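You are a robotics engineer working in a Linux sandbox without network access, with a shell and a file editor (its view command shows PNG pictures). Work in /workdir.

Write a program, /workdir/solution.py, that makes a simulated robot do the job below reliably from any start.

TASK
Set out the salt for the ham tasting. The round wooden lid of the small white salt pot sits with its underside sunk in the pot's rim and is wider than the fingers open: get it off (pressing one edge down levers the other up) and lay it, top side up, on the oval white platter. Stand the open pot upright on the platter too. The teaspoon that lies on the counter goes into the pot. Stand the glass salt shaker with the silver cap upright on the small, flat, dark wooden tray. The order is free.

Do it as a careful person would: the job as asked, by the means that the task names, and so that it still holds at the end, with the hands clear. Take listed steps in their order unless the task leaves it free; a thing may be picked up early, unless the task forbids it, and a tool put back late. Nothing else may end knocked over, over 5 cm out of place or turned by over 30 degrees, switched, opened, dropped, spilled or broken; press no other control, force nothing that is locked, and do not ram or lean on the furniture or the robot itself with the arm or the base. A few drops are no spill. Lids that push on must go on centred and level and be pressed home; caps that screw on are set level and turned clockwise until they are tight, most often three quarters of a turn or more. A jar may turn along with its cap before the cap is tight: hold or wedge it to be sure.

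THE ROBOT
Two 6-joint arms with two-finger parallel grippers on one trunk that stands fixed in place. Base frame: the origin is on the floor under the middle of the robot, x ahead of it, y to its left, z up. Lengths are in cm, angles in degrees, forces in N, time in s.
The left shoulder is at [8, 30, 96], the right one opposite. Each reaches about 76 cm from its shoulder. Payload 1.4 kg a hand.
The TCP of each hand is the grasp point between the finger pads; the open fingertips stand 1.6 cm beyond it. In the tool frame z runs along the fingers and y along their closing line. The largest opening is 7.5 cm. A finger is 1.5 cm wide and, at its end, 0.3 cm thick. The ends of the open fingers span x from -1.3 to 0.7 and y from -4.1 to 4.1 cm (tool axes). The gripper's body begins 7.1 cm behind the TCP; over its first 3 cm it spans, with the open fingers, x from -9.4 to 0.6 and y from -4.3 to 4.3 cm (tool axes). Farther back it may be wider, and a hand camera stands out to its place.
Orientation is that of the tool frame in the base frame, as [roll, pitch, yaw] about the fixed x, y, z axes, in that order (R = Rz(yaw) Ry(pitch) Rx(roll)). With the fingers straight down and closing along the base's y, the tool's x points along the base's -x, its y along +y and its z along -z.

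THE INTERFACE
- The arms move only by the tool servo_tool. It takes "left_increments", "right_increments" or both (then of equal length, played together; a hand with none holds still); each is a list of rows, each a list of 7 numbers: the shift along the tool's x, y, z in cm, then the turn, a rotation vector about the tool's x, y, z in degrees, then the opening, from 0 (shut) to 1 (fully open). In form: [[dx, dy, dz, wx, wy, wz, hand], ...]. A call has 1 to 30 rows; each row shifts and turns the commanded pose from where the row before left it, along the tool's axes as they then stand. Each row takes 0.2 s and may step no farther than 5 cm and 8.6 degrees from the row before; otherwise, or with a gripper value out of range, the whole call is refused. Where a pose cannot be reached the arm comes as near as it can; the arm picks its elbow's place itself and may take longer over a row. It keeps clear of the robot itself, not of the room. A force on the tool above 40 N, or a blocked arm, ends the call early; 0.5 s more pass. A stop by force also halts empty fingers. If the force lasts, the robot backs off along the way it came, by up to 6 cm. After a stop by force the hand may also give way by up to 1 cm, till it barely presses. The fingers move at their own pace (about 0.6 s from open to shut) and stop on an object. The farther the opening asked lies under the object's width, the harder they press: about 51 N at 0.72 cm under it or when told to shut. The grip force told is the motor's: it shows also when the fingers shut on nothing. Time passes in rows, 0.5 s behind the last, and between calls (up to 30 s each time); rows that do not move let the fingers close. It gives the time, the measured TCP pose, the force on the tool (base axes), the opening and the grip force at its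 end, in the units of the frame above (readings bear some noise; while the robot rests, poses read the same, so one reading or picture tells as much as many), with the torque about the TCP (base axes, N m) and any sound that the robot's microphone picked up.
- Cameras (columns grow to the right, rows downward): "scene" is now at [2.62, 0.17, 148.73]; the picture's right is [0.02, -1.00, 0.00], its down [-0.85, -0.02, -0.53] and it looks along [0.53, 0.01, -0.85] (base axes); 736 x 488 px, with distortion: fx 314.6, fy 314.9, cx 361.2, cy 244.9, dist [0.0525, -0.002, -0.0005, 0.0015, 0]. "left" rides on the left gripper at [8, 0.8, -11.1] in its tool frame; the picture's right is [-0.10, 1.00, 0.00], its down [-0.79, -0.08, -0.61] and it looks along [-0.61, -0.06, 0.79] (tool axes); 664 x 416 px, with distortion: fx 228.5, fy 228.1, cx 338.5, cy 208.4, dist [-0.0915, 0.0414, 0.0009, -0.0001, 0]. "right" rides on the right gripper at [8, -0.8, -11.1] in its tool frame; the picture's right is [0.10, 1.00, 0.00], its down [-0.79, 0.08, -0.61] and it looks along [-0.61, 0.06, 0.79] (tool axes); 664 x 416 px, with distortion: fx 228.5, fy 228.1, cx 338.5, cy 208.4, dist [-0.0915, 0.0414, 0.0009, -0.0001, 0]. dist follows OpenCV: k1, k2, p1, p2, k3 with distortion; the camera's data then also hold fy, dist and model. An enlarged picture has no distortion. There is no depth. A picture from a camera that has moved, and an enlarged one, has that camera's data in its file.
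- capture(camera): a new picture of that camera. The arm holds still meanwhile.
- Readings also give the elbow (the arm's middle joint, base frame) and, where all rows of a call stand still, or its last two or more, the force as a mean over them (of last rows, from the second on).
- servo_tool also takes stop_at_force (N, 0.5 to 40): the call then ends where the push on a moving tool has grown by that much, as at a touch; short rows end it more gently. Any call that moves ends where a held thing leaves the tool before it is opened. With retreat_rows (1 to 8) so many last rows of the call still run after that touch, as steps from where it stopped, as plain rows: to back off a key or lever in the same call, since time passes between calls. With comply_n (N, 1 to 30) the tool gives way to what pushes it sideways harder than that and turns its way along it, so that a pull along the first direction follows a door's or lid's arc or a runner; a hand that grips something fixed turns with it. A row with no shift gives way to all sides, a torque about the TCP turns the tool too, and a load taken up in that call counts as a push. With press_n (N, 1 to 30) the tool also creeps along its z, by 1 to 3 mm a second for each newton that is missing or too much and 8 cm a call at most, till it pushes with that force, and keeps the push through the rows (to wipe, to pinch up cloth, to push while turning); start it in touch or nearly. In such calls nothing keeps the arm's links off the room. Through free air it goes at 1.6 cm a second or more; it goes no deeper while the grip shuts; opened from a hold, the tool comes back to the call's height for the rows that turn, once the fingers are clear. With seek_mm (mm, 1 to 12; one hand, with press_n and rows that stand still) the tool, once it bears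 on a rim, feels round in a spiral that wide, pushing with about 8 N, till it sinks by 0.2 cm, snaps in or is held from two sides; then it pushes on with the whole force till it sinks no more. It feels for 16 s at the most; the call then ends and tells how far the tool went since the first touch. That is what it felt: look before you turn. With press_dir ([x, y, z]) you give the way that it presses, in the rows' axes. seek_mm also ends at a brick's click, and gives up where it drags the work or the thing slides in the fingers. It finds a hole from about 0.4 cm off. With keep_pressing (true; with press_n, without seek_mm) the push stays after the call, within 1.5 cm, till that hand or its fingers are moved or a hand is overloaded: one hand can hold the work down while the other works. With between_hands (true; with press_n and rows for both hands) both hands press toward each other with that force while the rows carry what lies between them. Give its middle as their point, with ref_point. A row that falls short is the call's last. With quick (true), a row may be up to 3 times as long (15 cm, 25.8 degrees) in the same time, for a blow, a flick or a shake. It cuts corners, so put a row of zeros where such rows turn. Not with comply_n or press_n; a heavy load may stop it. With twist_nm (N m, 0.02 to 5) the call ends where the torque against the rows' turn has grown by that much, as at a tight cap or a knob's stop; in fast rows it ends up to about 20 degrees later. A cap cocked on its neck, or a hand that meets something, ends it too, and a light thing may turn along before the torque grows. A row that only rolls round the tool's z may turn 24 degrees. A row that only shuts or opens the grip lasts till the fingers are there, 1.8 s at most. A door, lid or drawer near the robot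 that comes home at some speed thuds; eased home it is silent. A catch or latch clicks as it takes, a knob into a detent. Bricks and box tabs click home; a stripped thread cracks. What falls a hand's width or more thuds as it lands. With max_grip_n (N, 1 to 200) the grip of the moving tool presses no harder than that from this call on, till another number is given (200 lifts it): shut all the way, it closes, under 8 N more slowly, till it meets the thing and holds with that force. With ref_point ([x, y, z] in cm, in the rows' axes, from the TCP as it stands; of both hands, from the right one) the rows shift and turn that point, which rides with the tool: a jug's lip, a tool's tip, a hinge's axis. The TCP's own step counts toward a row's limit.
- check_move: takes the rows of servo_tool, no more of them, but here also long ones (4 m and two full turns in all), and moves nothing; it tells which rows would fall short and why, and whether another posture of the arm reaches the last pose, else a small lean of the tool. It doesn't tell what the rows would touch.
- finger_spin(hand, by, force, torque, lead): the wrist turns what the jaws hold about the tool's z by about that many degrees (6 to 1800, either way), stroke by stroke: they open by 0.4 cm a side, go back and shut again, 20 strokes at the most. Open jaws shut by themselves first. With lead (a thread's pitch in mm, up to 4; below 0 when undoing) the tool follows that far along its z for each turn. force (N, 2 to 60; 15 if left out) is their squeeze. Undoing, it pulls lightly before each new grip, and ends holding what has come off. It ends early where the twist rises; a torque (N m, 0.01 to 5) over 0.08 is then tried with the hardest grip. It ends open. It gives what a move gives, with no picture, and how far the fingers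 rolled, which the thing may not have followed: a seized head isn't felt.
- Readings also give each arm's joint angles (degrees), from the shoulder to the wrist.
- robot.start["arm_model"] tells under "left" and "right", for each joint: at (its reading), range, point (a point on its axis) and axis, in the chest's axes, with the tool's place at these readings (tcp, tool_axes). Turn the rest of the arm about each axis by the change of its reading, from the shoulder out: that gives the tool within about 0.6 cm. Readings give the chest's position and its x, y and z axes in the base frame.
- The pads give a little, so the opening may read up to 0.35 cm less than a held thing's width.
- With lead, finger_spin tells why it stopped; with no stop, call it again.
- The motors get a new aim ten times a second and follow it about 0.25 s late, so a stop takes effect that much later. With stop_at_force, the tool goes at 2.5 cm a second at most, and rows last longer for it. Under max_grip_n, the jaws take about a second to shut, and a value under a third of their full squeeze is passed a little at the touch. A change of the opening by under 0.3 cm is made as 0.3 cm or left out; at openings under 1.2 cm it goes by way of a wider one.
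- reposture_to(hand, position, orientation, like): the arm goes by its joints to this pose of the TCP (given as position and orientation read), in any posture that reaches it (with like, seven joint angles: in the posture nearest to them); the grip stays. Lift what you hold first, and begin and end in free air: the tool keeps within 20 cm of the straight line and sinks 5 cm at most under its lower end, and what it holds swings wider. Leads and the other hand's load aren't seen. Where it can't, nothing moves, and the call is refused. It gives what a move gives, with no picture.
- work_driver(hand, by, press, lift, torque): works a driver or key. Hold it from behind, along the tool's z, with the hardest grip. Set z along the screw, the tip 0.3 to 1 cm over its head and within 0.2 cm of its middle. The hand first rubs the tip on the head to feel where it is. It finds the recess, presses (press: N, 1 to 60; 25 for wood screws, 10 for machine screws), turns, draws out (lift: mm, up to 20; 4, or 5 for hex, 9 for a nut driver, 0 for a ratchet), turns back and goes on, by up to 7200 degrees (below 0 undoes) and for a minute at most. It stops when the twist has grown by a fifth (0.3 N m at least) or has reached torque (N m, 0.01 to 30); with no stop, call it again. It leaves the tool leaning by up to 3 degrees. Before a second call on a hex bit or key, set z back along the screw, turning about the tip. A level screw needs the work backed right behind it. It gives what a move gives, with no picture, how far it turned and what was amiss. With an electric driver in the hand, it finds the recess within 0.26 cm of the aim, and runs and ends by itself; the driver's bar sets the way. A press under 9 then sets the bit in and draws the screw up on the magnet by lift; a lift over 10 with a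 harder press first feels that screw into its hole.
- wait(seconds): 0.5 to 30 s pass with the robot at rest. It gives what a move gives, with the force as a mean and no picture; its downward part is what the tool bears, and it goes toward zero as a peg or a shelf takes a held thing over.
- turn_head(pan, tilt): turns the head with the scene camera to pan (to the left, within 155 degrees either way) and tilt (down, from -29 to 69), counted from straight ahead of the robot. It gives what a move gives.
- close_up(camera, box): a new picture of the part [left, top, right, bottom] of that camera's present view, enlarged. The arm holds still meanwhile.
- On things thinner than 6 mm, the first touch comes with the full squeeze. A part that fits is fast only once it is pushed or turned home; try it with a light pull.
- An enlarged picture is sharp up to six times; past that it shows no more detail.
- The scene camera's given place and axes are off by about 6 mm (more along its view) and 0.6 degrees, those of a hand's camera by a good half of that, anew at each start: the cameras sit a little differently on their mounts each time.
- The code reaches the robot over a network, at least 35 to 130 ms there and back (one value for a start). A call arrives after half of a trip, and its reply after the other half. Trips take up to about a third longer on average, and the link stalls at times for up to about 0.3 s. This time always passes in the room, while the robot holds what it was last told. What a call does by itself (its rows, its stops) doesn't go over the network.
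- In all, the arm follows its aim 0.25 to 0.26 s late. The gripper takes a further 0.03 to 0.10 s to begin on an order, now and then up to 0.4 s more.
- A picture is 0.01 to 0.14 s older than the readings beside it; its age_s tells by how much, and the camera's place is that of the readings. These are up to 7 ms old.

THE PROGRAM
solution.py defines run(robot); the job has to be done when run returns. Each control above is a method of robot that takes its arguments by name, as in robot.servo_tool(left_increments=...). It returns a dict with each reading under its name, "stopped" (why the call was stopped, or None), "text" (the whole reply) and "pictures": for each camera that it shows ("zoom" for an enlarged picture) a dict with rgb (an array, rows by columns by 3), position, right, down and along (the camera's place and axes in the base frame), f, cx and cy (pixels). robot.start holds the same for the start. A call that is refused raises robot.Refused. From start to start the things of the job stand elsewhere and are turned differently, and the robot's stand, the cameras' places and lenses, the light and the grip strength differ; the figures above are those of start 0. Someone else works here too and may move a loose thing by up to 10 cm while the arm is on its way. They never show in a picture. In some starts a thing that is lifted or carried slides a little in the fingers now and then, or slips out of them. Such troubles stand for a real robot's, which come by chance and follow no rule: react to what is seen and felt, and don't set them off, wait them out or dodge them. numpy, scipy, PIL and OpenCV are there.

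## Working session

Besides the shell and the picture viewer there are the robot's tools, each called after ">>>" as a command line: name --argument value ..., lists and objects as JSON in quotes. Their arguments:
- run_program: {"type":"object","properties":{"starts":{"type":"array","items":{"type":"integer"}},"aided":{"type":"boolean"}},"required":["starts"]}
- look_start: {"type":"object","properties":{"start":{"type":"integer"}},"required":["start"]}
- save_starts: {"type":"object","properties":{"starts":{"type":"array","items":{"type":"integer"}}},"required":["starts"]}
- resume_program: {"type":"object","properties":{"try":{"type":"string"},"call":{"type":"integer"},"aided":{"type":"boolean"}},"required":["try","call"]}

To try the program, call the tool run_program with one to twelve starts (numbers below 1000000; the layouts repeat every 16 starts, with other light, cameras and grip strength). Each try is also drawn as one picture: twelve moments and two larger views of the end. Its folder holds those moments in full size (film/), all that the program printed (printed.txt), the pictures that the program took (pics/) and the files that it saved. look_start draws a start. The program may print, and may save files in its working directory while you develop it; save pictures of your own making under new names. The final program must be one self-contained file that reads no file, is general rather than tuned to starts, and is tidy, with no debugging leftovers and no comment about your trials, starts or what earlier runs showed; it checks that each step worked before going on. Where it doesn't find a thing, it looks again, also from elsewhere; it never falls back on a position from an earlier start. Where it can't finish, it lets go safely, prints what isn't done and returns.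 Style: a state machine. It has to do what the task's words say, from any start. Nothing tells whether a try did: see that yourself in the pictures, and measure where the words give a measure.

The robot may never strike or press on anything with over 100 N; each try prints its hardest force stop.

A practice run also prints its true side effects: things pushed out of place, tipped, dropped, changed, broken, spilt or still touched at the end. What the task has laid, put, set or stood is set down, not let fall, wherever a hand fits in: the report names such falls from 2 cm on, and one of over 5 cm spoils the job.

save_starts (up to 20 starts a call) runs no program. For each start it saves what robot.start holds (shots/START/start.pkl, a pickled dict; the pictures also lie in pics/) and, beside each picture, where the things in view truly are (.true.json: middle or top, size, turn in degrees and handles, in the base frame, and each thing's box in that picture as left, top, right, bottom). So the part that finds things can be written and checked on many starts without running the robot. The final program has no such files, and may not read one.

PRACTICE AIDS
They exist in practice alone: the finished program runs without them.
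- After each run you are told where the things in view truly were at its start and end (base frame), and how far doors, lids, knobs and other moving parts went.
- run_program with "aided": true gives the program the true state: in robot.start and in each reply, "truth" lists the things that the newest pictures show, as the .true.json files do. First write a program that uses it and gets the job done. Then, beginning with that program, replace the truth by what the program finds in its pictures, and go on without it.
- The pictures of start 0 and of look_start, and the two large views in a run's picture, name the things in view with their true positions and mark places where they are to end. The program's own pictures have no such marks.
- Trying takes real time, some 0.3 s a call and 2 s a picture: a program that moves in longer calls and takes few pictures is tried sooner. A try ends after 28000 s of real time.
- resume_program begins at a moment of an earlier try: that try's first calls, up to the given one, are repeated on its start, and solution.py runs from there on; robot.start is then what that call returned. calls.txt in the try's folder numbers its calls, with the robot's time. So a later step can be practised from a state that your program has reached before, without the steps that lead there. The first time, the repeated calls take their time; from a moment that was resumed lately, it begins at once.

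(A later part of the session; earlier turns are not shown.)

```bash
cd /workdir/dev; ls -la . src; wc -l src/*.py; cat src/a_geometry.py src/b2_shapes.py
```

```text
.:
total 108
drwxr-xr-x 4 agent agent 4096 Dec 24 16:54 .
drwxr-xr-x 7 agent agent 4096 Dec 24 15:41 ..
drwxr-xr-x 2 agent agent 4096 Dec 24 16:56 __pycache__
-rw-r--r-- 1 agent agent 3010 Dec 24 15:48 base.py
-rw-r--r-- 1 agent agent 4135 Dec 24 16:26 bundle.py
-rw-r--r-- 1 agent agent 1505 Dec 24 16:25 f1.py
-rw-r--r-- 1 agent agent  395 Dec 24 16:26 f2.py
-rw-r--r-- 1 agent agent 1188 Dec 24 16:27 f3.py
-rw-r--r-- 1 agent agent  667 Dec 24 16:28 f4.py
-rw-r--r-- 1 agent agent  915 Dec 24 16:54 f5.py
-rw-r--r-- 1 agent agent  818 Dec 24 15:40 kin0.py
-rwxr-xr-x 1 agent agent  244 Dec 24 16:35 last.sh
-rw-r--r-- 1 agent agent 6411 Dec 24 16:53 lib.py
-rw-r--r-- 1 agent agent  632 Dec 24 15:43 mont.py
-rw-r--r-- 1 agent agent 1339 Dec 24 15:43 p1.py
-rw-r--r-- 1 agent agent  805 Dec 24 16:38 p2.py
-rw-r--r-- 1 agent agent 3248 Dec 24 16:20 probe1.py
-rw-r--r-- 1 agent agent  333 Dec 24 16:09 pv.py
drwxr-xr-x 2 agent agent 4096 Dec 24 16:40 src
-rw-r--r-- 1 agent agent  443 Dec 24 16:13 t.py
-rw-r--r-- 1 agent agent  329 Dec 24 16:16 v1.py
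-rw-r--r-- 1 agent agent  394 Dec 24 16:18 v2.py
-rw-r--r-- 1 agent agent  699 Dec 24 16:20 v3.py
-rw-r--r-- 1 agent agent  830 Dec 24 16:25 v4.py
-rw-r--r-- 1 agent agent 2405 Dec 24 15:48 x.py

src:
total 68
drwxr-xr-x 2 agent agent  4096 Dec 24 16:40 .
drwxr-xr-x 4 agent agent  4096 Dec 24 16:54 ..
-rw-r--r-- 1 agent agent  2473 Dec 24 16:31 a_geometry.py
-rw-r--r-- 1 agent agent  3138 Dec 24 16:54 b2_shapes.py
-rw-r--r-- 1 agent agent  4952 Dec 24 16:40 b_arm.py
-rw-r--r-- 1 agent agent  8231 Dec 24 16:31 c_view.py
-rw-r--r-- 1 agent agent  7171 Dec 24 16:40 d_hand.py
-rw-r--r-- 1 agent agent  9285 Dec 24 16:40 e_plan.py
-rw-r--r-- 1 agent agent 10575 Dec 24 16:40 g_job.py
   93 src/a_geometry.py
   60 src/b2_shapes.py
  106 src/b_arm.py
  147 src/c_view.py
  148 src/d_hand.py
  197 src/e_plan.py
  250 src/g_job.py
 1001 total
import itertools
import math

import cv2
import numpy as np
from scipy.spatial.transform import Rotation

UP = np.array([0.0, 0.0, 1.0])
COUNTER = 90.0


# ---------------------------------------------------------------- geometry

def unit(v):
    return v / np.linalg.norm(v)


def level(degrees):
    """The level unit vector with this bearing."""
    a = math.radians(degrees)
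    return np.array([math.cos(a), math.sin(a), 0.0])


def bearing(v):
    return math.degrees(math.atan2(v[1], v[0]))


def wrap(degrees):
    return (degrees + 180) % 360 - 180


def spin(axis, degrees):
    """The rotation about the x (0), y (1) or z (2) axis."""
    c, s = math.cos(math.radians(degrees)), math.sin(math.radians(degrees))
    i, j = (axis + 1) % 3, (axis + 2) % 3
    R = np.eye(3)
    R[i, i], R[i, j], R[j, i], R[j, j] = c, -s, s, c
    return R


def rotation(vector):
    return cv2.Rodrigues(np.radians(np.asarray(vector, float)))[0]


def rotation_vector(R):
    return Rotation.from_matrix(R).as_rotvec(degrees=True)


class Pose:
    def __init__(self, p, R=None):
        self.p = np.array(p, float)
        self.R = np.eye(3) if R is None else R

    def __matmul__(self, other):
        if isinstance(other, Pose):
            return Pose(self.p + self.R @ other.p, self.R @ other.R)
        return self.p + np.asarray(other, float) @ self.R.T

    def inverse(self):
        return Pose(-self.R.T @ self.p, self.R.T)

    def moved(self, shift):
        return Pose(self.p + shift, self.R)

    def backed(self, distance):
        return self.moved(-distance * self.R[:, 2])

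    def toward(self, other, share):
        turn = rotation(share * rotation_vector(self.R.T @ other.R))
        return Pose(self.p + share * (other.p - self.p), self.R @ turn)

    def apart(self, other):
        """Distance and angle to the other pose."""
        cosine = (np.trace(self.R.T @ other.R) - 1) / 2
        return np.linalg.norm(other.p - self.p), math.degrees(math.acos(np.clip(cosine, -1, 1)))

    def tilt(self):
        return math.degrees(math.acos(np.clip(self.R[2, 2], -1, 1)))


ORIGIN = Pose([0, 0, 0])


def between(poses, step, turn):
    """The poses along straight lines through the given ones, without the first."""
    out = []
    for a, b in zip(poses, poses[1:]):
        distance, angle = a.apart(b)
        n = max(1, math.ceil(distance / step), math.ceil(angle / turn))
        out += [a.toward(b, (i + 1) / n) for i in range(n)]
    return out


# ---------------------------------------------------------------- the things

# A tint weighs the steps of lightness, warmth, redness and lightness either way, from inside an outline to outside.
PALE = np.array([1.0, -20.0, 0.0, 0.0])
WHITE = np.array([0.0, -20.0, 0.0, 6.0])
METAL = np.array([0.0, -22.0, 0.0, 2.0])
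ORANGE = np.array([0.0, 30.0, 0.0, 1.0])
REDDISH = np.array([0.0, 0.0, 60.0, 5.0])
BLACK = np.array([-4.0, 0.0, 0.0, 0.0])


def oval(length, width, z, x=0.0, power=2.0, count=48):
    a = np.linspace(0, 2 * np.pi, count, endpoint=False)
    c, s = np.cos(a), np.sin(a)
    reach = (np.abs(c) ** power + np.abs(s) ** power) ** (-1 / power)
    return np.c_[x + length / 2 * reach * c, width / 2 * reach * s, np.full(count, z)]


def turned(*profile):
    return np.vstack([oval(2 * radius, 2 * radius, z) for radius, z in profile])


def strip(*sections):
    return np.array([[x, side * width / 2, z] for x, width, z in sections for side in (1, -1)])


# A shape is a list of convex parts (points, tint), the upper ones first. Its origin is the middle of its foot.
POT_RADIUS, POT_HEIGHT, LID_RADIUS, LID_SEAT = 5.9, 6.0, 6.2, 5.6
LID = [(turned((6.11, 0.38), (6.2, 0.52), (6.2, 1.28), (6.0, 1.6)), ORANGE), (turned((5.3, 0), (5.3, 0.4)), ORANGE)]
POT = [(turned((2.86, 0), (3.84, 0.5), (4.59, 1.2), (5.07, 2.2), (5.65, 3.5), (5.99, 5), (5.91, 6)), WHITE)]
CLOSED_POT = [(LID[0][0] + LID_SEAT * UP, ORANGE)] + POT
PLATTER = [(np.vstack([oval(36, 24.8, 2.7, count=96), oval(35.8, 24.6, 2.5, count=96), oval(19, 13, 0)]), PALE)]
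TRAY = [(np.vstack([oval(13.1, 8.2, 0.75, power=2.6), oval(12.85, 7.95, 0.5, power=2.6)]), REDDISH)]
SHAKER = [(turned((2.25, 11.1), (2.23, 12.4), (2.05, 13.3), (1.2, 13.8), (0.3, 14)), METAL),
          (turned((1.63, 0.32), (2.06, 0.72), (2.06, 8.2)), PALE)]
SPOON = [(oval(4.54, 2.87, 0.92, x=4.73), METAL), (strip((2.7, 0.52, 1.25), (0.5, 0.45, 1.29)), METAL),
         (strip((0.5, 0.45, 1.29), (-2.5, 0.75, 0.7)), METAL),
         (strip((-2.5, 0.75, 0.7), (-6.6, 0.99, 0.25), (-7, 0.55, 0.25)), METAL)]
FINGER = [np.array([[0.59, 0, 1.55], [0.59, 0.28, 1.55], [0.8, 0.64, -1.37], [-0.42, 0, 1.55], [-2.03, 0, -0.72]]),
          np.array([[0.8, 0.64, -1.37], [0.84, 2.12, -5.02], [1.33, 1.97, -6.34], [-5.78, 0, -6], [-2.03, 0, -0.72],
                    [0.8, 0, -1.37]])]
PALM = [(np.array(list(itertools.product((-9.4, 1.4), (-7.5, 7.5), (-6.1, -9.0)))), BLACK)]


def fingers(gap):
    return [((part + [0, gap / 2, 0]) * [1, side, 1], BLACK) for side in (1, -1) for part in FINGER]


def open_pot(eye, radius=3.7, height=1.2, mouth=5.5):
    """The pot with as much of its dark salt as shows over the rim from the eye's place in the pot's frame."""
    def within(points, z, limit):
        crossing = eye + (points - eye) * (z - eye[2]) / (points[:, 2:] - eye[2])
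        return points[np.linalg.norm(crossing[:, :2], axis=1) < limit]

    if eye[2] < POT_HEIGHT + 3:
        return POT
    salt = np.vstack([within(turned((radius, height)), POT_HEIGHT, mouth), within(turned((mouth, POT_HEIGHT)), height, radius)])
    return [(salt, BLACK)] + POT if len(salt) > 15 else POT
```

```bash
cd /workdir/dev; cat src/b_arm.py src/c_view.py
```

```text
# ---------------------------------------------------------------- the arms

SIDE = {"left": 1, "right": -1}
FULL_GAP = 7.5
TIP = 1.5
UPPER_ARM, FOREARM, FOREARM_KINK, WRIST_LINK = 26.4, 25.22, 13.76, 7.4
WRIST_IN_TOOL = np.array([-4.4, 0.0, -16.63])
TOOL_AHEAD = np.array([[0.0, 0.0, 1.0], [0.0, 1.0, 0.0], [-1.0, 0.0, 0.0]])
# Joints: swing, shoulder, elbow, wrist pitch, wrist yaw, wrist roll.
JOINT_LOW = np.array([-100.0, -80.0, 14.0, -88.0, -88.0, -118.0])
JOINT_HIGH = np.array([100.0, 118.0, 175.0, 88.0, 88.0, 118.0])
# Balls (x, y, z, radius) in the tool frame that cover a finger and the rest of the hand.
FINGER_BALLS = np.array([[-0.3, 0.1, 0.7, 0.8], [-0.7, 0.2, -1.5, 1.2], [-1.2, 0.3, -4.0, 1.6],
                         [-4.5, 0.3, -5.3, 1.6], [0.0, 1.0, -5.8, 1.4], [-7.8, 0.8, -6.5, 1.3]])
HAND_BALLS = np.array([[x, y, -8.7, 2.1] for x in (-1.2, -4.4, -7.6) for y in (-2.5, 2.5)]
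                      + [[-4.4, 0, -12.5, 3.4], [-4.4, 0, -16.6, 4.0],
                         [2.0, 0, -11.8, 1.0], [5.0, 0, -11.8, 1.0], [8.3, 0, -11.8, 2.0]])


def tool(heading, pitch, roll=0.0):
    """Tool axes for fingers that point along the heading and down by the pitch.

    With no roll they close sideways and the camera is under them.
    """
    return spin(2, heading) @ spin(1, pitch) @ spin(0, roll) @ TOOL_AHEAD


def shoulder(hand):
    return np.array([6.0, 30.0 * SIDE[hand], 96.0])


def joints_at(hand, pose):
    """The joint angles for a tool pose, and the reach in cm that is left over."""
    wrist = pose @ WRIST_IN_TOOL - shoulder(hand)
    swing = bearing(wrist)
    R = spin(2, -swing) @ pose.R
    pitch = math.atan2(-R[2, 2], R[0, 2])
    yaw = math.degrees(math.asin(np.clip(R[1, 2], -1, 1)))
    roll = math.degrees(math.atan2(R[1, 0], R[1, 1]))
    out = math.hypot(wrist[0], wrist[1]) - 2 - WRIST_LINK * math.cos(pitch)
    up = wrist[2] + WRIST_LINK * math.sin(pitch)
    span = math.hypot(out, up)
    bend = math.acos(np.clip((span ** 2 - UPPER_ARM ** 2 - FOREARM ** 2) / (2 * UPPER_ARM * FOREARM), -1, 1))
    lean = math.atan2(out, up) - math.atan2(FOREARM * math.sin(bend), UPPER_ARM + FOREARM * math.cos(bend))
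    lean, elbow = math.degrees(lean), math.degrees(bend) + FOREARM_KINK
    q = np.array([swing, lean, elbow, math.degrees(pitch) - lean - elbow + 90, yaw, roll])
    return q, UPPER_ARM + FOREARM - span


def arm_points(hand, q):
    """Elbow, end of the forearm and middle of the wrist."""
    angles = np.radians([q[1], q[1] + q[2] - FOREARM_KINK, q[1] + q[2] + q[3]])
    lengths = np.array([UPPER_ARM, FOREARM, WRIST_LINK])
    out, up = 2 + np.cumsum(lengths * np.sin(angles)), np.cumsum(lengths * np.cos(angles))
    return shoulder(hand) + np.outer(out, level(q[0])) + np.outer(up, UP)


def pose_at(hand, q):
    R = spin(2, q[0]) @ spin(1, q[1] + q[2] + q[3] - 90) @ spin(2, q[4]) @ spin(0, q[5]) @ TOOL_AHEAD
    return Pose(arm_points(hand, q)[2] - R @ WRIST_IN_TOOL, R)


def joint_room(hand, pose):
    """Degrees left to the nearest joint stop; negative where the pose is out of reach."""
    q, spare = joints_at(hand, pose)
    return min(np.min(q - JOINT_LOW), np.min(JOINT_HIGH - q), 4 * spare)


def balls_at(hand, pose, gap):
    """Centres and radii of balls that cover the arm; the fingers' come first."""
    finger = FINGER_BALLS + [0, gap / 2, 0, 0]
    local = np.vstack([finger, finger * [1, -1, 1, 1], HAND_BALLS])
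    elbow, forearm_end, wrist = arm_points(hand, joints_at(hand, pose)[0])
    links = np.vstack([(wrist + forearm_end) / 2, np.linspace(forearm_end, elbow, 7),
                       np.linspace(elbow, shoulder(hand), 6)[1:-1]])
    return np.vstack([pose @ local[:, :3], links]), np.r_[local[:, 3], np.full(len(links), 4.2)]


def room_around(centres, radii, posts):
    """The least distance from balls to posts (x, y, radius, top)."""
    if not len(posts):
        return np.inf
    posts = np.asarray(posts)[:, None]
    beside = np.linalg.norm(centres[:, :2] - posts[..., :2], axis=-1) - posts[..., 2]
    above = centres[:, 2] - posts[..., 3]
    return np.min(np.hypot(np.maximum(beside, 0), np.maximum(above, 0)) - radii)


def clearance(hand, pose, gap, posts, touching=False, fingers=True):
    """The least distance from the arm to the counter and the posts. Touching fingers may come near the counter."""
    centres, radii = balls_at(hand, pose, gap)
    first = 2 * len(FINGER_BALLS)
    low = (centres[:, 2] - radii)[first if touching or not fingers else 0:]
    part = slice(0 if fingers else first, None)
    return min(np.min(low) - COUNTER, room_around(centres[part], radii[part], posts))


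def joint_path(hand, postures):
    """Tool poses along straight lines in joint space, without the first."""
    out = []
    for a, b in zip(postures, postures[1:]):
        n = math.ceil(np.max(np.abs(b - a) * [1.6, 1.6, 1.2, 1, 1, 0.8]) / 5)
        out += [pose_at(hand, a + (b - a) * (i + 1) / n) for i in range(n)]
    return out


# ---------------------------------------------------------------- pictures

def bilinear(image, uv):
    flat = np.asarray(uv, np.float32).reshape(-1, 2)
    padded = np.resize(flat, (-(-len(flat) // 1000), 1000, 2))
    values = cv2.remap(image, padded, None, cv2.INTER_LINEAR, borderMode=cv2.BORDER_REPLICATE)
    return values.reshape(-1, *image.shape[2:])[:len(flat)].reshape(uv.shape[:-1] + image.shape[2:])


def lattice(reach, step, height=0.0):
    across, upward = (np.arange(-(size // step), size // step + 1) * step for size in (reach + 1e-6, height + 1e-6))
    return np.array(list(itertools.product(across, across, upward)))


class View:
    """An undistorted picture as maps of lightness, warmth and redness, with its camera."""

    def __init__(self, picture):
        self.camera = Pose(picture["position"], np.column_stack([picture[k] for k in ("right", "down", "along")]))
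        self.focal = np.array([picture["f"], picture.get("fy", picture["f"])], float)
        self.centre = np.array([picture["cx"], picture["cy"]], float)
        rgb = np.asarray(picture["rgb"], np.float32)
        self.usable = np.zeros(rgb.shape[:2], np.float32)
        self.usable[2:-2, 2:-2] = 1
        if picture.get("dist") is not None:
            K = np.array([[self.focal[0], 0, self.centre[0]], [0, self.focal[1], self.centre[1]], [0, 0, 1]])
            maps = cv2.initUndistortRectifyMap(K, np.array(picture["dist"], float), None, K, rgb.shape[1::-1], cv2.CV_32FC1)
            rgb = cv2.remap(rgb, *maps, cv2.INTER_LINEAR, borderMode=cv2.BORDER_REPLICATE)
            self.usable = cv2.remap(self.usable, *maps, cv2.INTER_NEAREST)
        self.rgb = rgb
        red, green, blue = cv2.split(cv2.GaussianBlur(rgb, (0, 0), 0.7))
        total = red + green + blue + 20
        self.maps = np.dstack([np.log(total), (red - blue) / total, (red - 2 * green + blue) / total])

    def project(self, points):
        local = self.camera.inverse() @ points
        return self.centre + self.focal * local[..., :2] / np.maximum(local[..., 2:], 1.0)

    def scale(self, point):
        """Pixels to the centimetre at the point."""
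        return self.focal[0] / max((point - self.camera.p) @ self.camera.R[:, 2], 1.0)

    def sees(self, uv):
        return bilinear(self.usable, uv) > 0.99

    def hide(self, shape, pose, margin=3):
        """Leaves out the part of the picture that the shape covers."""
        for points, _ in shape:
            hull = cv2.convexHull(np.clip(self.project(pose @ points), -5000, 5000).astype(np.int32))
            cv2.fillConvexPoly(self.usable, hull, 0)
            cv2.polylines(self.usable, [hull], True, 0, 2 * margin + 1)

    def outline(self, shape, pose, count=160):
        """Points of the shape on its visible outline, their outward normals in the picture and their tints."""
        hulls = []
        for points, tint in shape:
            uv = self.project(pose @ points)
            order = cv2.convexHull(uv.astype(np.float32), returnPoints=False)[:, 0]
            hulls.append((points[order], uv[order], tint))
        spacing = sum(cv2.arcLength(uv.astype(np.float32), True) for _, uv, _ in hulls) / count
        found = []
        for k, (points, uv, tint) in enumerate(hulls):
            sides = np.roll(uv, -1, 0) - uv
            lengths = np.linalg.norm(sides, axis=1) + 1e-9
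            starts = np.r_[0, np.cumsum(lengths)]
            along = np.arange(spacing / 2, starts[-1], spacing)
            i = np.searchsorted(starts, along) - 1
            share = ((along - starts[i]) / lengths[i])[:, None]
            normals = sides[i, ::-1] * [1, -1] / lengths[i, None]
            beyond = uv[i] + share * sides[i] + 0.7 * normals
            keep = self.sees(beyond)
            for j, (_, cover, other_tint) in enumerate(hulls):
                if j < k or j > k and other_tint is tint:
                    edges, offsets = np.roll(cover, -1, 0) - cover, beyond[:, None] - cover
                    keep &= np.any(edges[:, 0] * offsets[..., 1] < edges[:, 1] * offsets[..., 0], axis=1)
            spots = points[i] + share * (np.roll(points, -1, 0) - points)[i]
            found.append(np.c_[spots, normals, np.tile(tint, (len(i), 1))][keep])
        return np.split(np.vstack(found), [3, 5], axis=1)

    def contrast(self, uv, normals, tints, width, maps=None):
        """How well the picture steps from the tint to something else at these points, from 0 to 1."""
        maps = self.maps if maps is None else maps
        step = bilinear(maps, uv - width * normals) - bilinear(maps, uv + width * normals)
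        strength = np.sum(step * tints[..., :3], -1) + tints[..., 3] * np.abs(step[..., 0])
        return np.maximum(strength, 0) / (1 + np.abs(strength)) * self.sees(uv)

    def search(self, shape, pose, shifts, slack, count=1):
        """The pose, shifted by those of the shifts with which the outline lies best on edges."""
        points, normals, tints = self.outline(shape, pose, 70)
        if len(points) < 8:
            return [pose]
        width = max(1.0, slack * self.scale(pose.p))
        maps = cv2.GaussianBlur(self.maps, (0, 0), width / 2)
        uv = self.project((pose @ points)[None] + shifts[:, None])
        scores, found = self.contrast(uv, normals, tints, width, maps).mean(1), []
        for _ in range(count):
            best = np.argmax(scores)
            found.append(pose.moved(shifts[best]))
            scores[np.abs(uv - uv[best]).mean((1, 2)) < 1.5 * width] = -1
        return found

    def edges(self, shape, pose, reach):
        """Outline points with their normals, the offset in pixels to the best edge, and its contrast."""
        points, normals, tints = self.outline(shape, pose)
        offsets = np.linspace(-reach, reach, 21)
        uv = self.project(pose @ points)[:, None] + offsets[:, None] * normals[:, None]
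        contrast = self.contrast(uv, normals[:, None], tints[:, None], max(1.2, reach / 6))
        raw = contrast / (1 - contrast)
        best = np.clip(np.argmax(contrast * (1 - 0.3 * (offsets / reach) ** 2), 1), 1, len(offsets) - 2)
        near = np.abs(offsets - offsets[best, None]) <= 2.0
        weights = near * raw ** 4 + 1e-12 * near
        return points, normals, (weights @ offsets) / weights.sum(1), contrast[np.arange(len(best)), best]

    def fit(self, shape, pose, freedom):
        """Moves the shape's outline onto the picture's edges.

        The freedom is how far it may be off: cm along and degrees about the base's x, y and z.
        Gives the pose and the share of the outline that then lies on edges.
        """
        freedom, change = np.asarray(freedom, float), np.zeros(6)

        def placed(delta):
            return Pose(pose.p + delta[:3], rotation(delta[3:]) @ pose.R)

        for reach in (9, 7, 5, 4, 3, 3):
            if len(self.outline(shape, placed(change))[0]) < 15:
                return pose, 0.0
            points, normals, offsets, contrast = self.edges(shape, placed(change), reach)
            uv = self.project(placed(change) @ points)
            slopes = np.column_stack([np.sum((self.project(placed(change + 0.01 * freedom * axis) @ points) - uv)
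                                             * normals, 1) / 0.01 for axis in np.eye(6)])
            past, step = change / np.maximum(freedom, 1e-9), np.zeros(6)
            for _ in range(5):
                weights = 0.2 * contrast / (1 + ((offsets - slopes @ step) / (reach / 3)) ** 2) ** 2
                step = np.linalg.solve(slopes.T @ (slopes * weights[:, None]) + np.eye(6),
                                       slopes.T @ (weights * offsets) - past)
            change = change + step * freedom
        _, _, offsets, contrast = self.edges(shape, placed(change), 4)
        return placed(change), float(np.mean((np.abs(offsets) < 1.6) & (contrast > 0.4))) if len(offsets) else 0.0

    def find(self, shape, pose, spread, freedom, count=4):
        """The best fit within the spread (level, upward) of the pose."""
        step = max(0.15, spread[0] / 7)
        starts = self.search(shape, pose, lattice(spread[0], step, spread[1]), 0.75 * step, count)
        return max((self.fit(shape, start, freedom) for start in starts), key=lambda fit: fit[1])
```

```bash
cd /workdir/dev; cat src/d_hand.py src/e_plan.py
```

```text
# ---------------------------------------------------------------- moving and looking with one arm

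class Setback(Exception):
    """A step did not go as planned."""


class Arm:
    """One arm with its camera.

    The soft joints trail the command and their readings are off by up to a few centimetres. The hand's camera
    measures that offset against a known thing; `pose` and `aim` are the reading and the command freed of it.
    """

    def __init__(self, robot, hand):
        self.robot, self.hand = robot, hand
        self.offset, self.skew, self.droop, self.mounts = np.zeros(3), np.eye(3), 0.0, []
        self.read(robot.start)
        self.command, self.opening = self.reading, self.gap

    def read(self, reply):
        angles = reply[self.hand + "_orientation"]
        self.reading = Pose(reply[self.hand + "_position"], Rotation.from_euler("xyz", angles, degrees=True).as_matrix())
        self.gap = reply[self.hand + "_finger_gap"]

    def as_read(self, pose):
        return Pose(pose.p + self.offset, pose.R @ self.skew)

    @property
    def pose(self):
        return Pose(self.reading.p - self.offset, self.reading.R @ self.skew.T)

    @property
    def aim(self):
        return Pose(self.command.p - self.offset, self.command.R @ self.skew.T)

    def follow(self, poses, step=1.5, turn=4.0, **options):
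        """Moves the aim through the poses."""
        path = [self.command] + between([self.command] + [self.as_read(pose) for pose in poses], step, turn)
        rows = [[*map(float, a.R.T @ (b.p - a.p)), *map(float, rotation_vector(a.R.T @ b.R)),
                 float(np.clip(self.opening / FULL_GAP, 0, 1))] for a, b in zip(path, path[1:])]
        for first in range(0, len(rows), 30):
            reply = self.robot.servo_tool(**{self.hand + "_increments": rows[first:first + 30]}, **options)
            self.read(reply)
            self.command = path[min(first + 30, len(rows))]
            trouble = reply["stopped"] or next((key for key in reply if "out of reach" in key), None)
            if trouble:
                self.command = self.reading
                raise Setback(f"the {self.hand} arm stopped: {trouble}")

    def shift(self, offset, step=1.0):
        self.follow([self.aim.moved(offset)], step)

    def settle(self, pose, within=0.2, tries=3):
        """Makes up for sag and friction until the hand is at the pose."""
        for _ in range(tries):
            miss = pose.p - self.pose.p
            aim = Pose(self.aim.p + miss, pose.R)
            if (np.linalg.norm(miss) < within or np.linalg.norm(aim.p - pose.p) > 3
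                    or joint_room(self.hand, self.as_read(aim)) < 0.5):
                break
            self.follow([aim])

    def go(self, pose, step=1.0, within=0.2):
        self.follow([pose.moved(self.droop * UP)], step)
        self.settle(pose, within)

    def lower(self, pose, beyond, give=0.6):
        """Lowers the hand onto the pose, or up to so far beyond; tells whether something has borne it."""
        self.go(pose.moved(2.6 * UP))
        self.shift(-1.5 * UP, 0.5)
        self.shift((pose.p - self.pose.p) * [1, 1, 0] - 0.2 * UP)
        free = self.pose.p[2] - self.aim.p[2]
        while self.pose.p[2] > pose.p[2] - beyond:
            self.shift(-0.4 * UP, 0.2)
            lag = self.pose.p[2] - self.aim.p[2]
            if lag > free + give:
                return True
            free = min(free, lag)
        return False

    def grip(self, opening, force=200):
        """Opens or shuts the fingers and waits for them."""
        self.opening, self.droop = opening, 0.0
        self.follow([self.aim] * 7, max_grip_n=force)

    def travel(self, goal, posts, opening=FULL_GAP):
        """Takes the empty hand to the goal, over whatever stands in between."""
        self.offset, self.skew = np.zeros(3), np.eye(3)
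        start, end = joints_at(self.hand, self.aim)[0], joints_at(self.hand, goal)[0]
        paths = []
        for lifts in sorted(itertools.product((0, 10, 22, 38), repeat=2), key=sum):
            over = [np.maximum(q - [0, lift, 0, 0, 0, 0], JOINT_LOW + 4) for q, lift in zip((start, end), lifts)]
            path = joint_path(self.hand, [start, *over, end]) or [goal]
            room = np.array([clearance(self.hand, pose, FULL_GAP, posts) for pose in [self.aim] + path])
            index = np.arange(len(room))
            wanted = np.minimum(4.5, np.minimum(room[0] + 0.4 * index, room[-1] + 0.4 * index[::-1]) - 0.3)
            paths.append((np.min(room - wanted), path))
            if paths[-1][0] >= 0:
                break
        self.opening = opening
        self.follow(max(paths, key=lambda entry: entry[0])[1], 4.5, 8.0)

    def carry(self, goal, posts, load):
        """Takes the load (points in the tool frame) to the goal, no higher than what stands in between asks."""
        def room(pose):
            points = pose @ load
            return min(clearance(self.hand, pose, self.gap, posts), points[:, 2].min() - COUNTER,
                       room_around(points, 0.0, posts))

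        start = self.pose
        for height in min(start.p[2], goal.p[2]) + np.arange(0, 20, 1.0):
            ends = [pose.moved(max(0.0, height - pose.p[2]) * UP) for pose in (start, goal)]
            path = joint_path(self.hand, [joints_at(self.hand, pose)[0] for pose in ends])
            if min(joint_room(self.hand, pose) for pose in ends) < 1:
                break
            if min(room(pose) for pose in ends + path) > 1.7:
                if ends[0].p[2] > start.p[2] + 0.3:
                    self.go(ends[0], 0.8, 0.4)
                    self.droop = float(np.clip(self.aim.p[2] - self.pose.p[2] - 0.4, 0, 2))
                self.follow([pose.moved(self.droop * UP) for pose in path + [goal]], 2.0, 6.0)
                return self.settle(goal, 0.4)
        raise Setback(f"the {self.hand} arm has no free way for its load")

    def park(self, posts):
        """Folds the arm away to its side, out of the head's view of the counter."""
        self.travel(pose_at(self.hand, np.array([55.0 * SIDE[self.hand], -38, 112, 60, 0, 0])), posts)

    def look(self):
        """A picture from the hand, without the hand itself; the fingers in it show how the camera is mounted."""
        view = View(self.robot.capture(camera=self.hand)["pictures"][self.hand])
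        view.camera = self.reading.inverse() @ view.camera
        view.hide(PALM, ORIGIN)
        if len(self.mounts) < 5 and self.gap > 3.5 and self.opening > 3.5:
            seen, share = view.find(fingers(self.gap), ORIGIN, (1.0, 1.0), [0.4, 0.4, 0.4, 0, 0, 0], 1)
            if share > 0.75:
                self.mounts.append(seen.p)
        if self.mounts:
            view.camera = view.camera.moved(-np.median(self.mounts, 0))
        view.hide(fingers(self.gap), ORIGIN)
        view.camera = self.pose @ view.camera
        return view

    def align(self, seen, known):
        """Learns the readings' offset from a thing with a known pose and where the hand's camera has seen it."""
        truly = known @ seen.inverse() @ self.pose
        self.offset, self.skew = self.reading.p - truly.p, truly.R.T @ self.reading.R


# ---------------------------------------------------------------- choosing grasps

TRAY_TOP, WELL, SALT_LEVEL = 0.9, 0.6, 2.0
LID_GAP, HOOK_PITCH, LID_PITCH, LEAVE_PITCH = 4.0, 25.0, 15.0, 40.0
LID_OFF_MIDDLE, POT_OFF_MIDDLE = 7.3, 5.8
SPOON_GAP, SPOON_GRIP, SPOON_DIP = 3.0, -1.8, 42.0
POT_GAP = 4.0


def posts_of(things, *without):
    """Upright cylinders (x, y, radius, top) that cover the things."""
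    sizes = {"pot": (6.3, 6.0), "lid": (6.3, 1.8), "shaker": (2.4, 14.0), "tray": (6.0, TRAY_TOP)}
    posts = []
    for name, pose in things.items():
        if name in without:
            continue
        if name == "platter":
            posts += [(*(pose @ [x, 0, 0])[:2], 12.5, COUNTER + 2.8) for x in (-5.6, 5.6)]
        elif name == "spoon":
            posts += [(x, y, 1.2, z + 0.3) for x, y, z in pose @ [[x, 0, 1] for x in (-6, -3, 0, 3, 6)]]
        else:
            posts.append((*pose.p[:2], sizes[name][0], pose.p[2] + sizes[name][1]))
    return posts


def highest_between(start, end, radius, posts):
    """The highest top that a thing of this radius passes over on the straight way."""
    way = np.linspace(start[:2], end[:2], 25)
    return max([COUNTER] + [top for x, y, size, top in posts
                            if np.linalg.norm(way - [x, y], axis=1).min() < size + radius + 1.5])


def ease(hand, poses, gap, posts):
    """1 where the arm has ample room at all the poses, 0 and less where it has none."""
    room = min(joint_room(hand, pose) for pose in poses) / 12
    if room <= 0:
        return room
    return min(1.0, room, min(clearance(hand, pose, gap, posts, touching=True) for pose in poses) / 3)


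def best(options):
    """Of options (ease, cost, choice) the one with the best merit, as (merit, choice)."""
    return max(((room - cost, choice) for room, cost, choice in options if room > 0.15),
               key=lambda option: option[0], default=(-np.inf, None))


def outward(hand, point):
    return bearing(point - shoulder(hand))


def lid_pose(middle, heading, pitch, roll, radius, height, gap=LID_GAP):
    """The hand on its side, with its lower fingertip at this radius and height from the middle."""
    R = tool(heading, pitch, roll)
    return Pose(middle - radius * level(heading) + height * UP - R @ [0, -np.sign(roll) * gap / 2, TIP], R)


def rim_pose(foot, heading, pitch, side):
    """The hand astride the pot's wall on its left (side 1) or right (side -1)."""
    return Pose(foot + 5.6 * level(heading + 90 * side) + 4.9 * UP, tool(heading, pitch))


def platter_spot(platter, end, distance):
    """A place in the platter's well toward its left (end 1) or right (end -1) end."""
    along = platter.R[:, 0] * np.sign(platter.R[1, 0])
    return platter.p + end * distance * along + WELL * UP


def plan_shaker(things):
    shaker, spot, posts = things["shaker"].p, things["tray"].p + TRAY_TOP * UP, posts_of(things, "shaker")

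    def options():
        for hand, pitch in itertools.product(SIDE, (30, 36, 42, 48)):
            def at(foot, back):
                for turn in (0, 20, -20, 40, -40, 60, -60):
                    pose = Pose(foot + 8 * UP, tool(outward(hand, foot) + turn, pitch))
                    yield ease(hand, [pose, pose.backed(back), pose.moved(4 * UP)], FULL_GAP, posts), abs(turn) / 200, pose
            (taking, grasp), (setting, place) = best(at(shaker, 9)), best(at(spot, 8))
            yield 1, 2 - taking - setting + abs(pitch - 42) / 100, (hand, grasp, place)
    return best(options())


def plan_pot(things, spot):
    foot, posts = things["pot"].p, posts_of(things, "pot", "spoon")
    handle = things["spoon"] @ [-7, 0, 0] - foot if "spoon" in things and spoon_in_pot(things) else None

    def options():
        for hand, pitch, side in itertools.product(SIDE, (30, 37, 45, 55), (1, -1)):
            def at(point, taking):
                for turn in (0, 20, -20, 40, -40):
                    heading = outward(hand, point) + turn
                    pose = rim_pose(point, heading, pitch, side)
                    room = ease(hand, [pose, pose.moved(4 * UP), pose.backed(8)], POT_GAP, posts)
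                    if taking and handle is not None:
                        room = min(room, (abs(wrap(bearing(handle) - heading - 105 * side)) - 50) / 35)
                    yield room, abs(turn) / 200, pose
            (taking, grasp), (setting, place) = best(at(foot, True)), best(at(spot, False))
            yield 1, 2 - taking - setting + abs(pitch - 50) / 100, (hand, grasp, place)
    return best(options())


def plan_lid(things):
    foot, posts = things["pot"].p, posts_of(things, "pot", "lid")

    def options():
        for end in (1, -1):
            spot = platter_spot(things["platter"], end, LID_OFF_MIDDLE)
            later = plan_pot(dict(things, lid=Pose(spot)), platter_spot(things["platter"], -end, POT_OFF_MIDDLE))[0]
            for hand, roll in itertools.product(SIDE, (90, -90)):
                def hooks():
                    for turn in (0, 15, -15, 30, -30, 45, -45):
                        heading = outward(hand, foot) + turn
                        poses = [lid_pose(foot, heading, pitch, roll, radius, height) for pitch, radius, height in
                                 ((HOOK_PITCH, 11, 7), (HOOK_PITCH, 6, 4.5), (LID_PITCH, 3, 7))]
                        yield ease(hand, poses, LID_GAP, posts), abs(turn) / 200 + abs(heading) / 400, heading

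                def lays():
                    for turn in (0, 15, -15, 30, -30):
                        heading = outward(hand, spot) + turn
                        poses = [lid_pose(spot, heading, pitch, roll, radius, height) for pitch, radius, height in
                                 ((LID_PITCH, 3, 7), (LEAVE_PITCH, 5, 3), (LEAVE_PITCH, 12, 7))]
                        others = posts_of(things, "platter", "lid")
                        yield ease(hand, poses, LID_GAP, others), abs(turn) / 200 + abs(heading) / 400, heading
                (taking, hook), (setting, lay) = best(hooks()), best(lays())
                yield 1, 2 - taking - setting - max(later, -3) / 2, (hand, roll, hook, lay, end)
    return best(options())


def spoon_dipped(foot, heading):
    """The spoon with its bowl on the salt, pointing along the heading, and its handle just over the rim."""
    R = spin(2, heading) @ spin(1, SPOON_DIP)
    return Pose(foot + 2.8 * level(heading) + SALT_LEVEL * UP - R @ [7, 0, 0.8], R)


def spoon_in_pot(things):
    return np.linalg.norm((things["spoon"] @ [4.7, 0, 0.9] - things["pot"].p)[:2]) < 4.8


def plan_spoon(things):
    spoon, foot = things["spoon"], things["pot"].p
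    posts, others = posts_of(things, "spoon", "tray"), posts_of(things, "spoon", "pot")

    def options():
        for hand, way, pitch, lean in itertools.product(SIDE, (0, 180), (50, 60, 70, 80, 90, 100), (0, 12, -12, 24, -24)):
            R = spin(2, way) @ spin(0, lean) @ tool(0, pitch)
            local = Pose([SPOON_GRIP, 0, 0.35] - TIP * R[:, 2] + 0.6 * abs(R[2, 0]) * UP, R)
            grasp = spoon @ local
            room = ease(hand, [grasp, grasp.backed(6), grasp.moved(6 * UP)], SPOON_GAP, posts)
            if room <= 0.15:
                continue

            def dips():
                for heading in range(0, 360, 20):
                    pose = spoon_dipped(foot, heading) @ local
                    turn = abs(wrap(joints_at(hand, pose)[0][5] - joints_at(hand, grasp)[0][5]))
                    spare = min(ease(hand, [pose, pose.moved(6 * UP), pose.backed(5)], SPOON_GAP, others),
                                clearance(hand, pose, SPOON_GAP, [(*foot[:2], 6.0, foot[2] + 6)], fingers=False) / 2)
                    yield spare, turn / 600 + abs(math.sin(math.radians(heading - outward(hand, foot)))) / 8, heading
            setting, heading = best(dips())
            yield room, 1 - setting + abs(lean) / 70 + abs(pitch - 85) / 200, (hand, grasp, heading)
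    return best(options())


def lid_on_pot(things):
    return "lid" in things and np.linalg.norm(things["lid"].p - things["pot"].p - LID_SEAT * UP) < 1.5


def on_platter(things, name, share):
    if name not in things or "platter" not in things:
        return False
    x, y, _ = things["platter"].inverse() @ things[name].p
    return math.hypot(x / 18, y / 12.4) < share


def pot_spot(things):
    end = -1 if things["lid"].p[1] > things["platter"].p[1] else 1
    return platter_spot(things["platter"], end, POT_OFF_MIDDLE)


def plan_pot_move(things):
    return plan_pot(things, pot_spot(things))


def undone(things):
    """What is still to do, by the name of the thing to move."""
    done = {"shaker": {"shaker", "tray"} <= set(things) and np.linalg.norm((things["shaker"].p - things["tray"].p)[:2]) < 2.5,
            "lid": on_platter(things, "lid", 0.65) and not lid_on_pot(things),
            "spoon": {"spoon", "pot"} <= set(things) and spoon_in_pot(things),
            "pot": on_platter(things, "pot", 0.6)}
    words = {"shaker": "the shaker is not on the tray", "lid": "the lid is not on the platter",
             "spoon": "the spoon is not in the pot", "pot": "the pot is not on the platter"}
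    return {name: words[name] for name in words if not done[name]}


def ready_for(name, things):
    return name in ("shaker", "lid") or not lid_on_pot(things)
```

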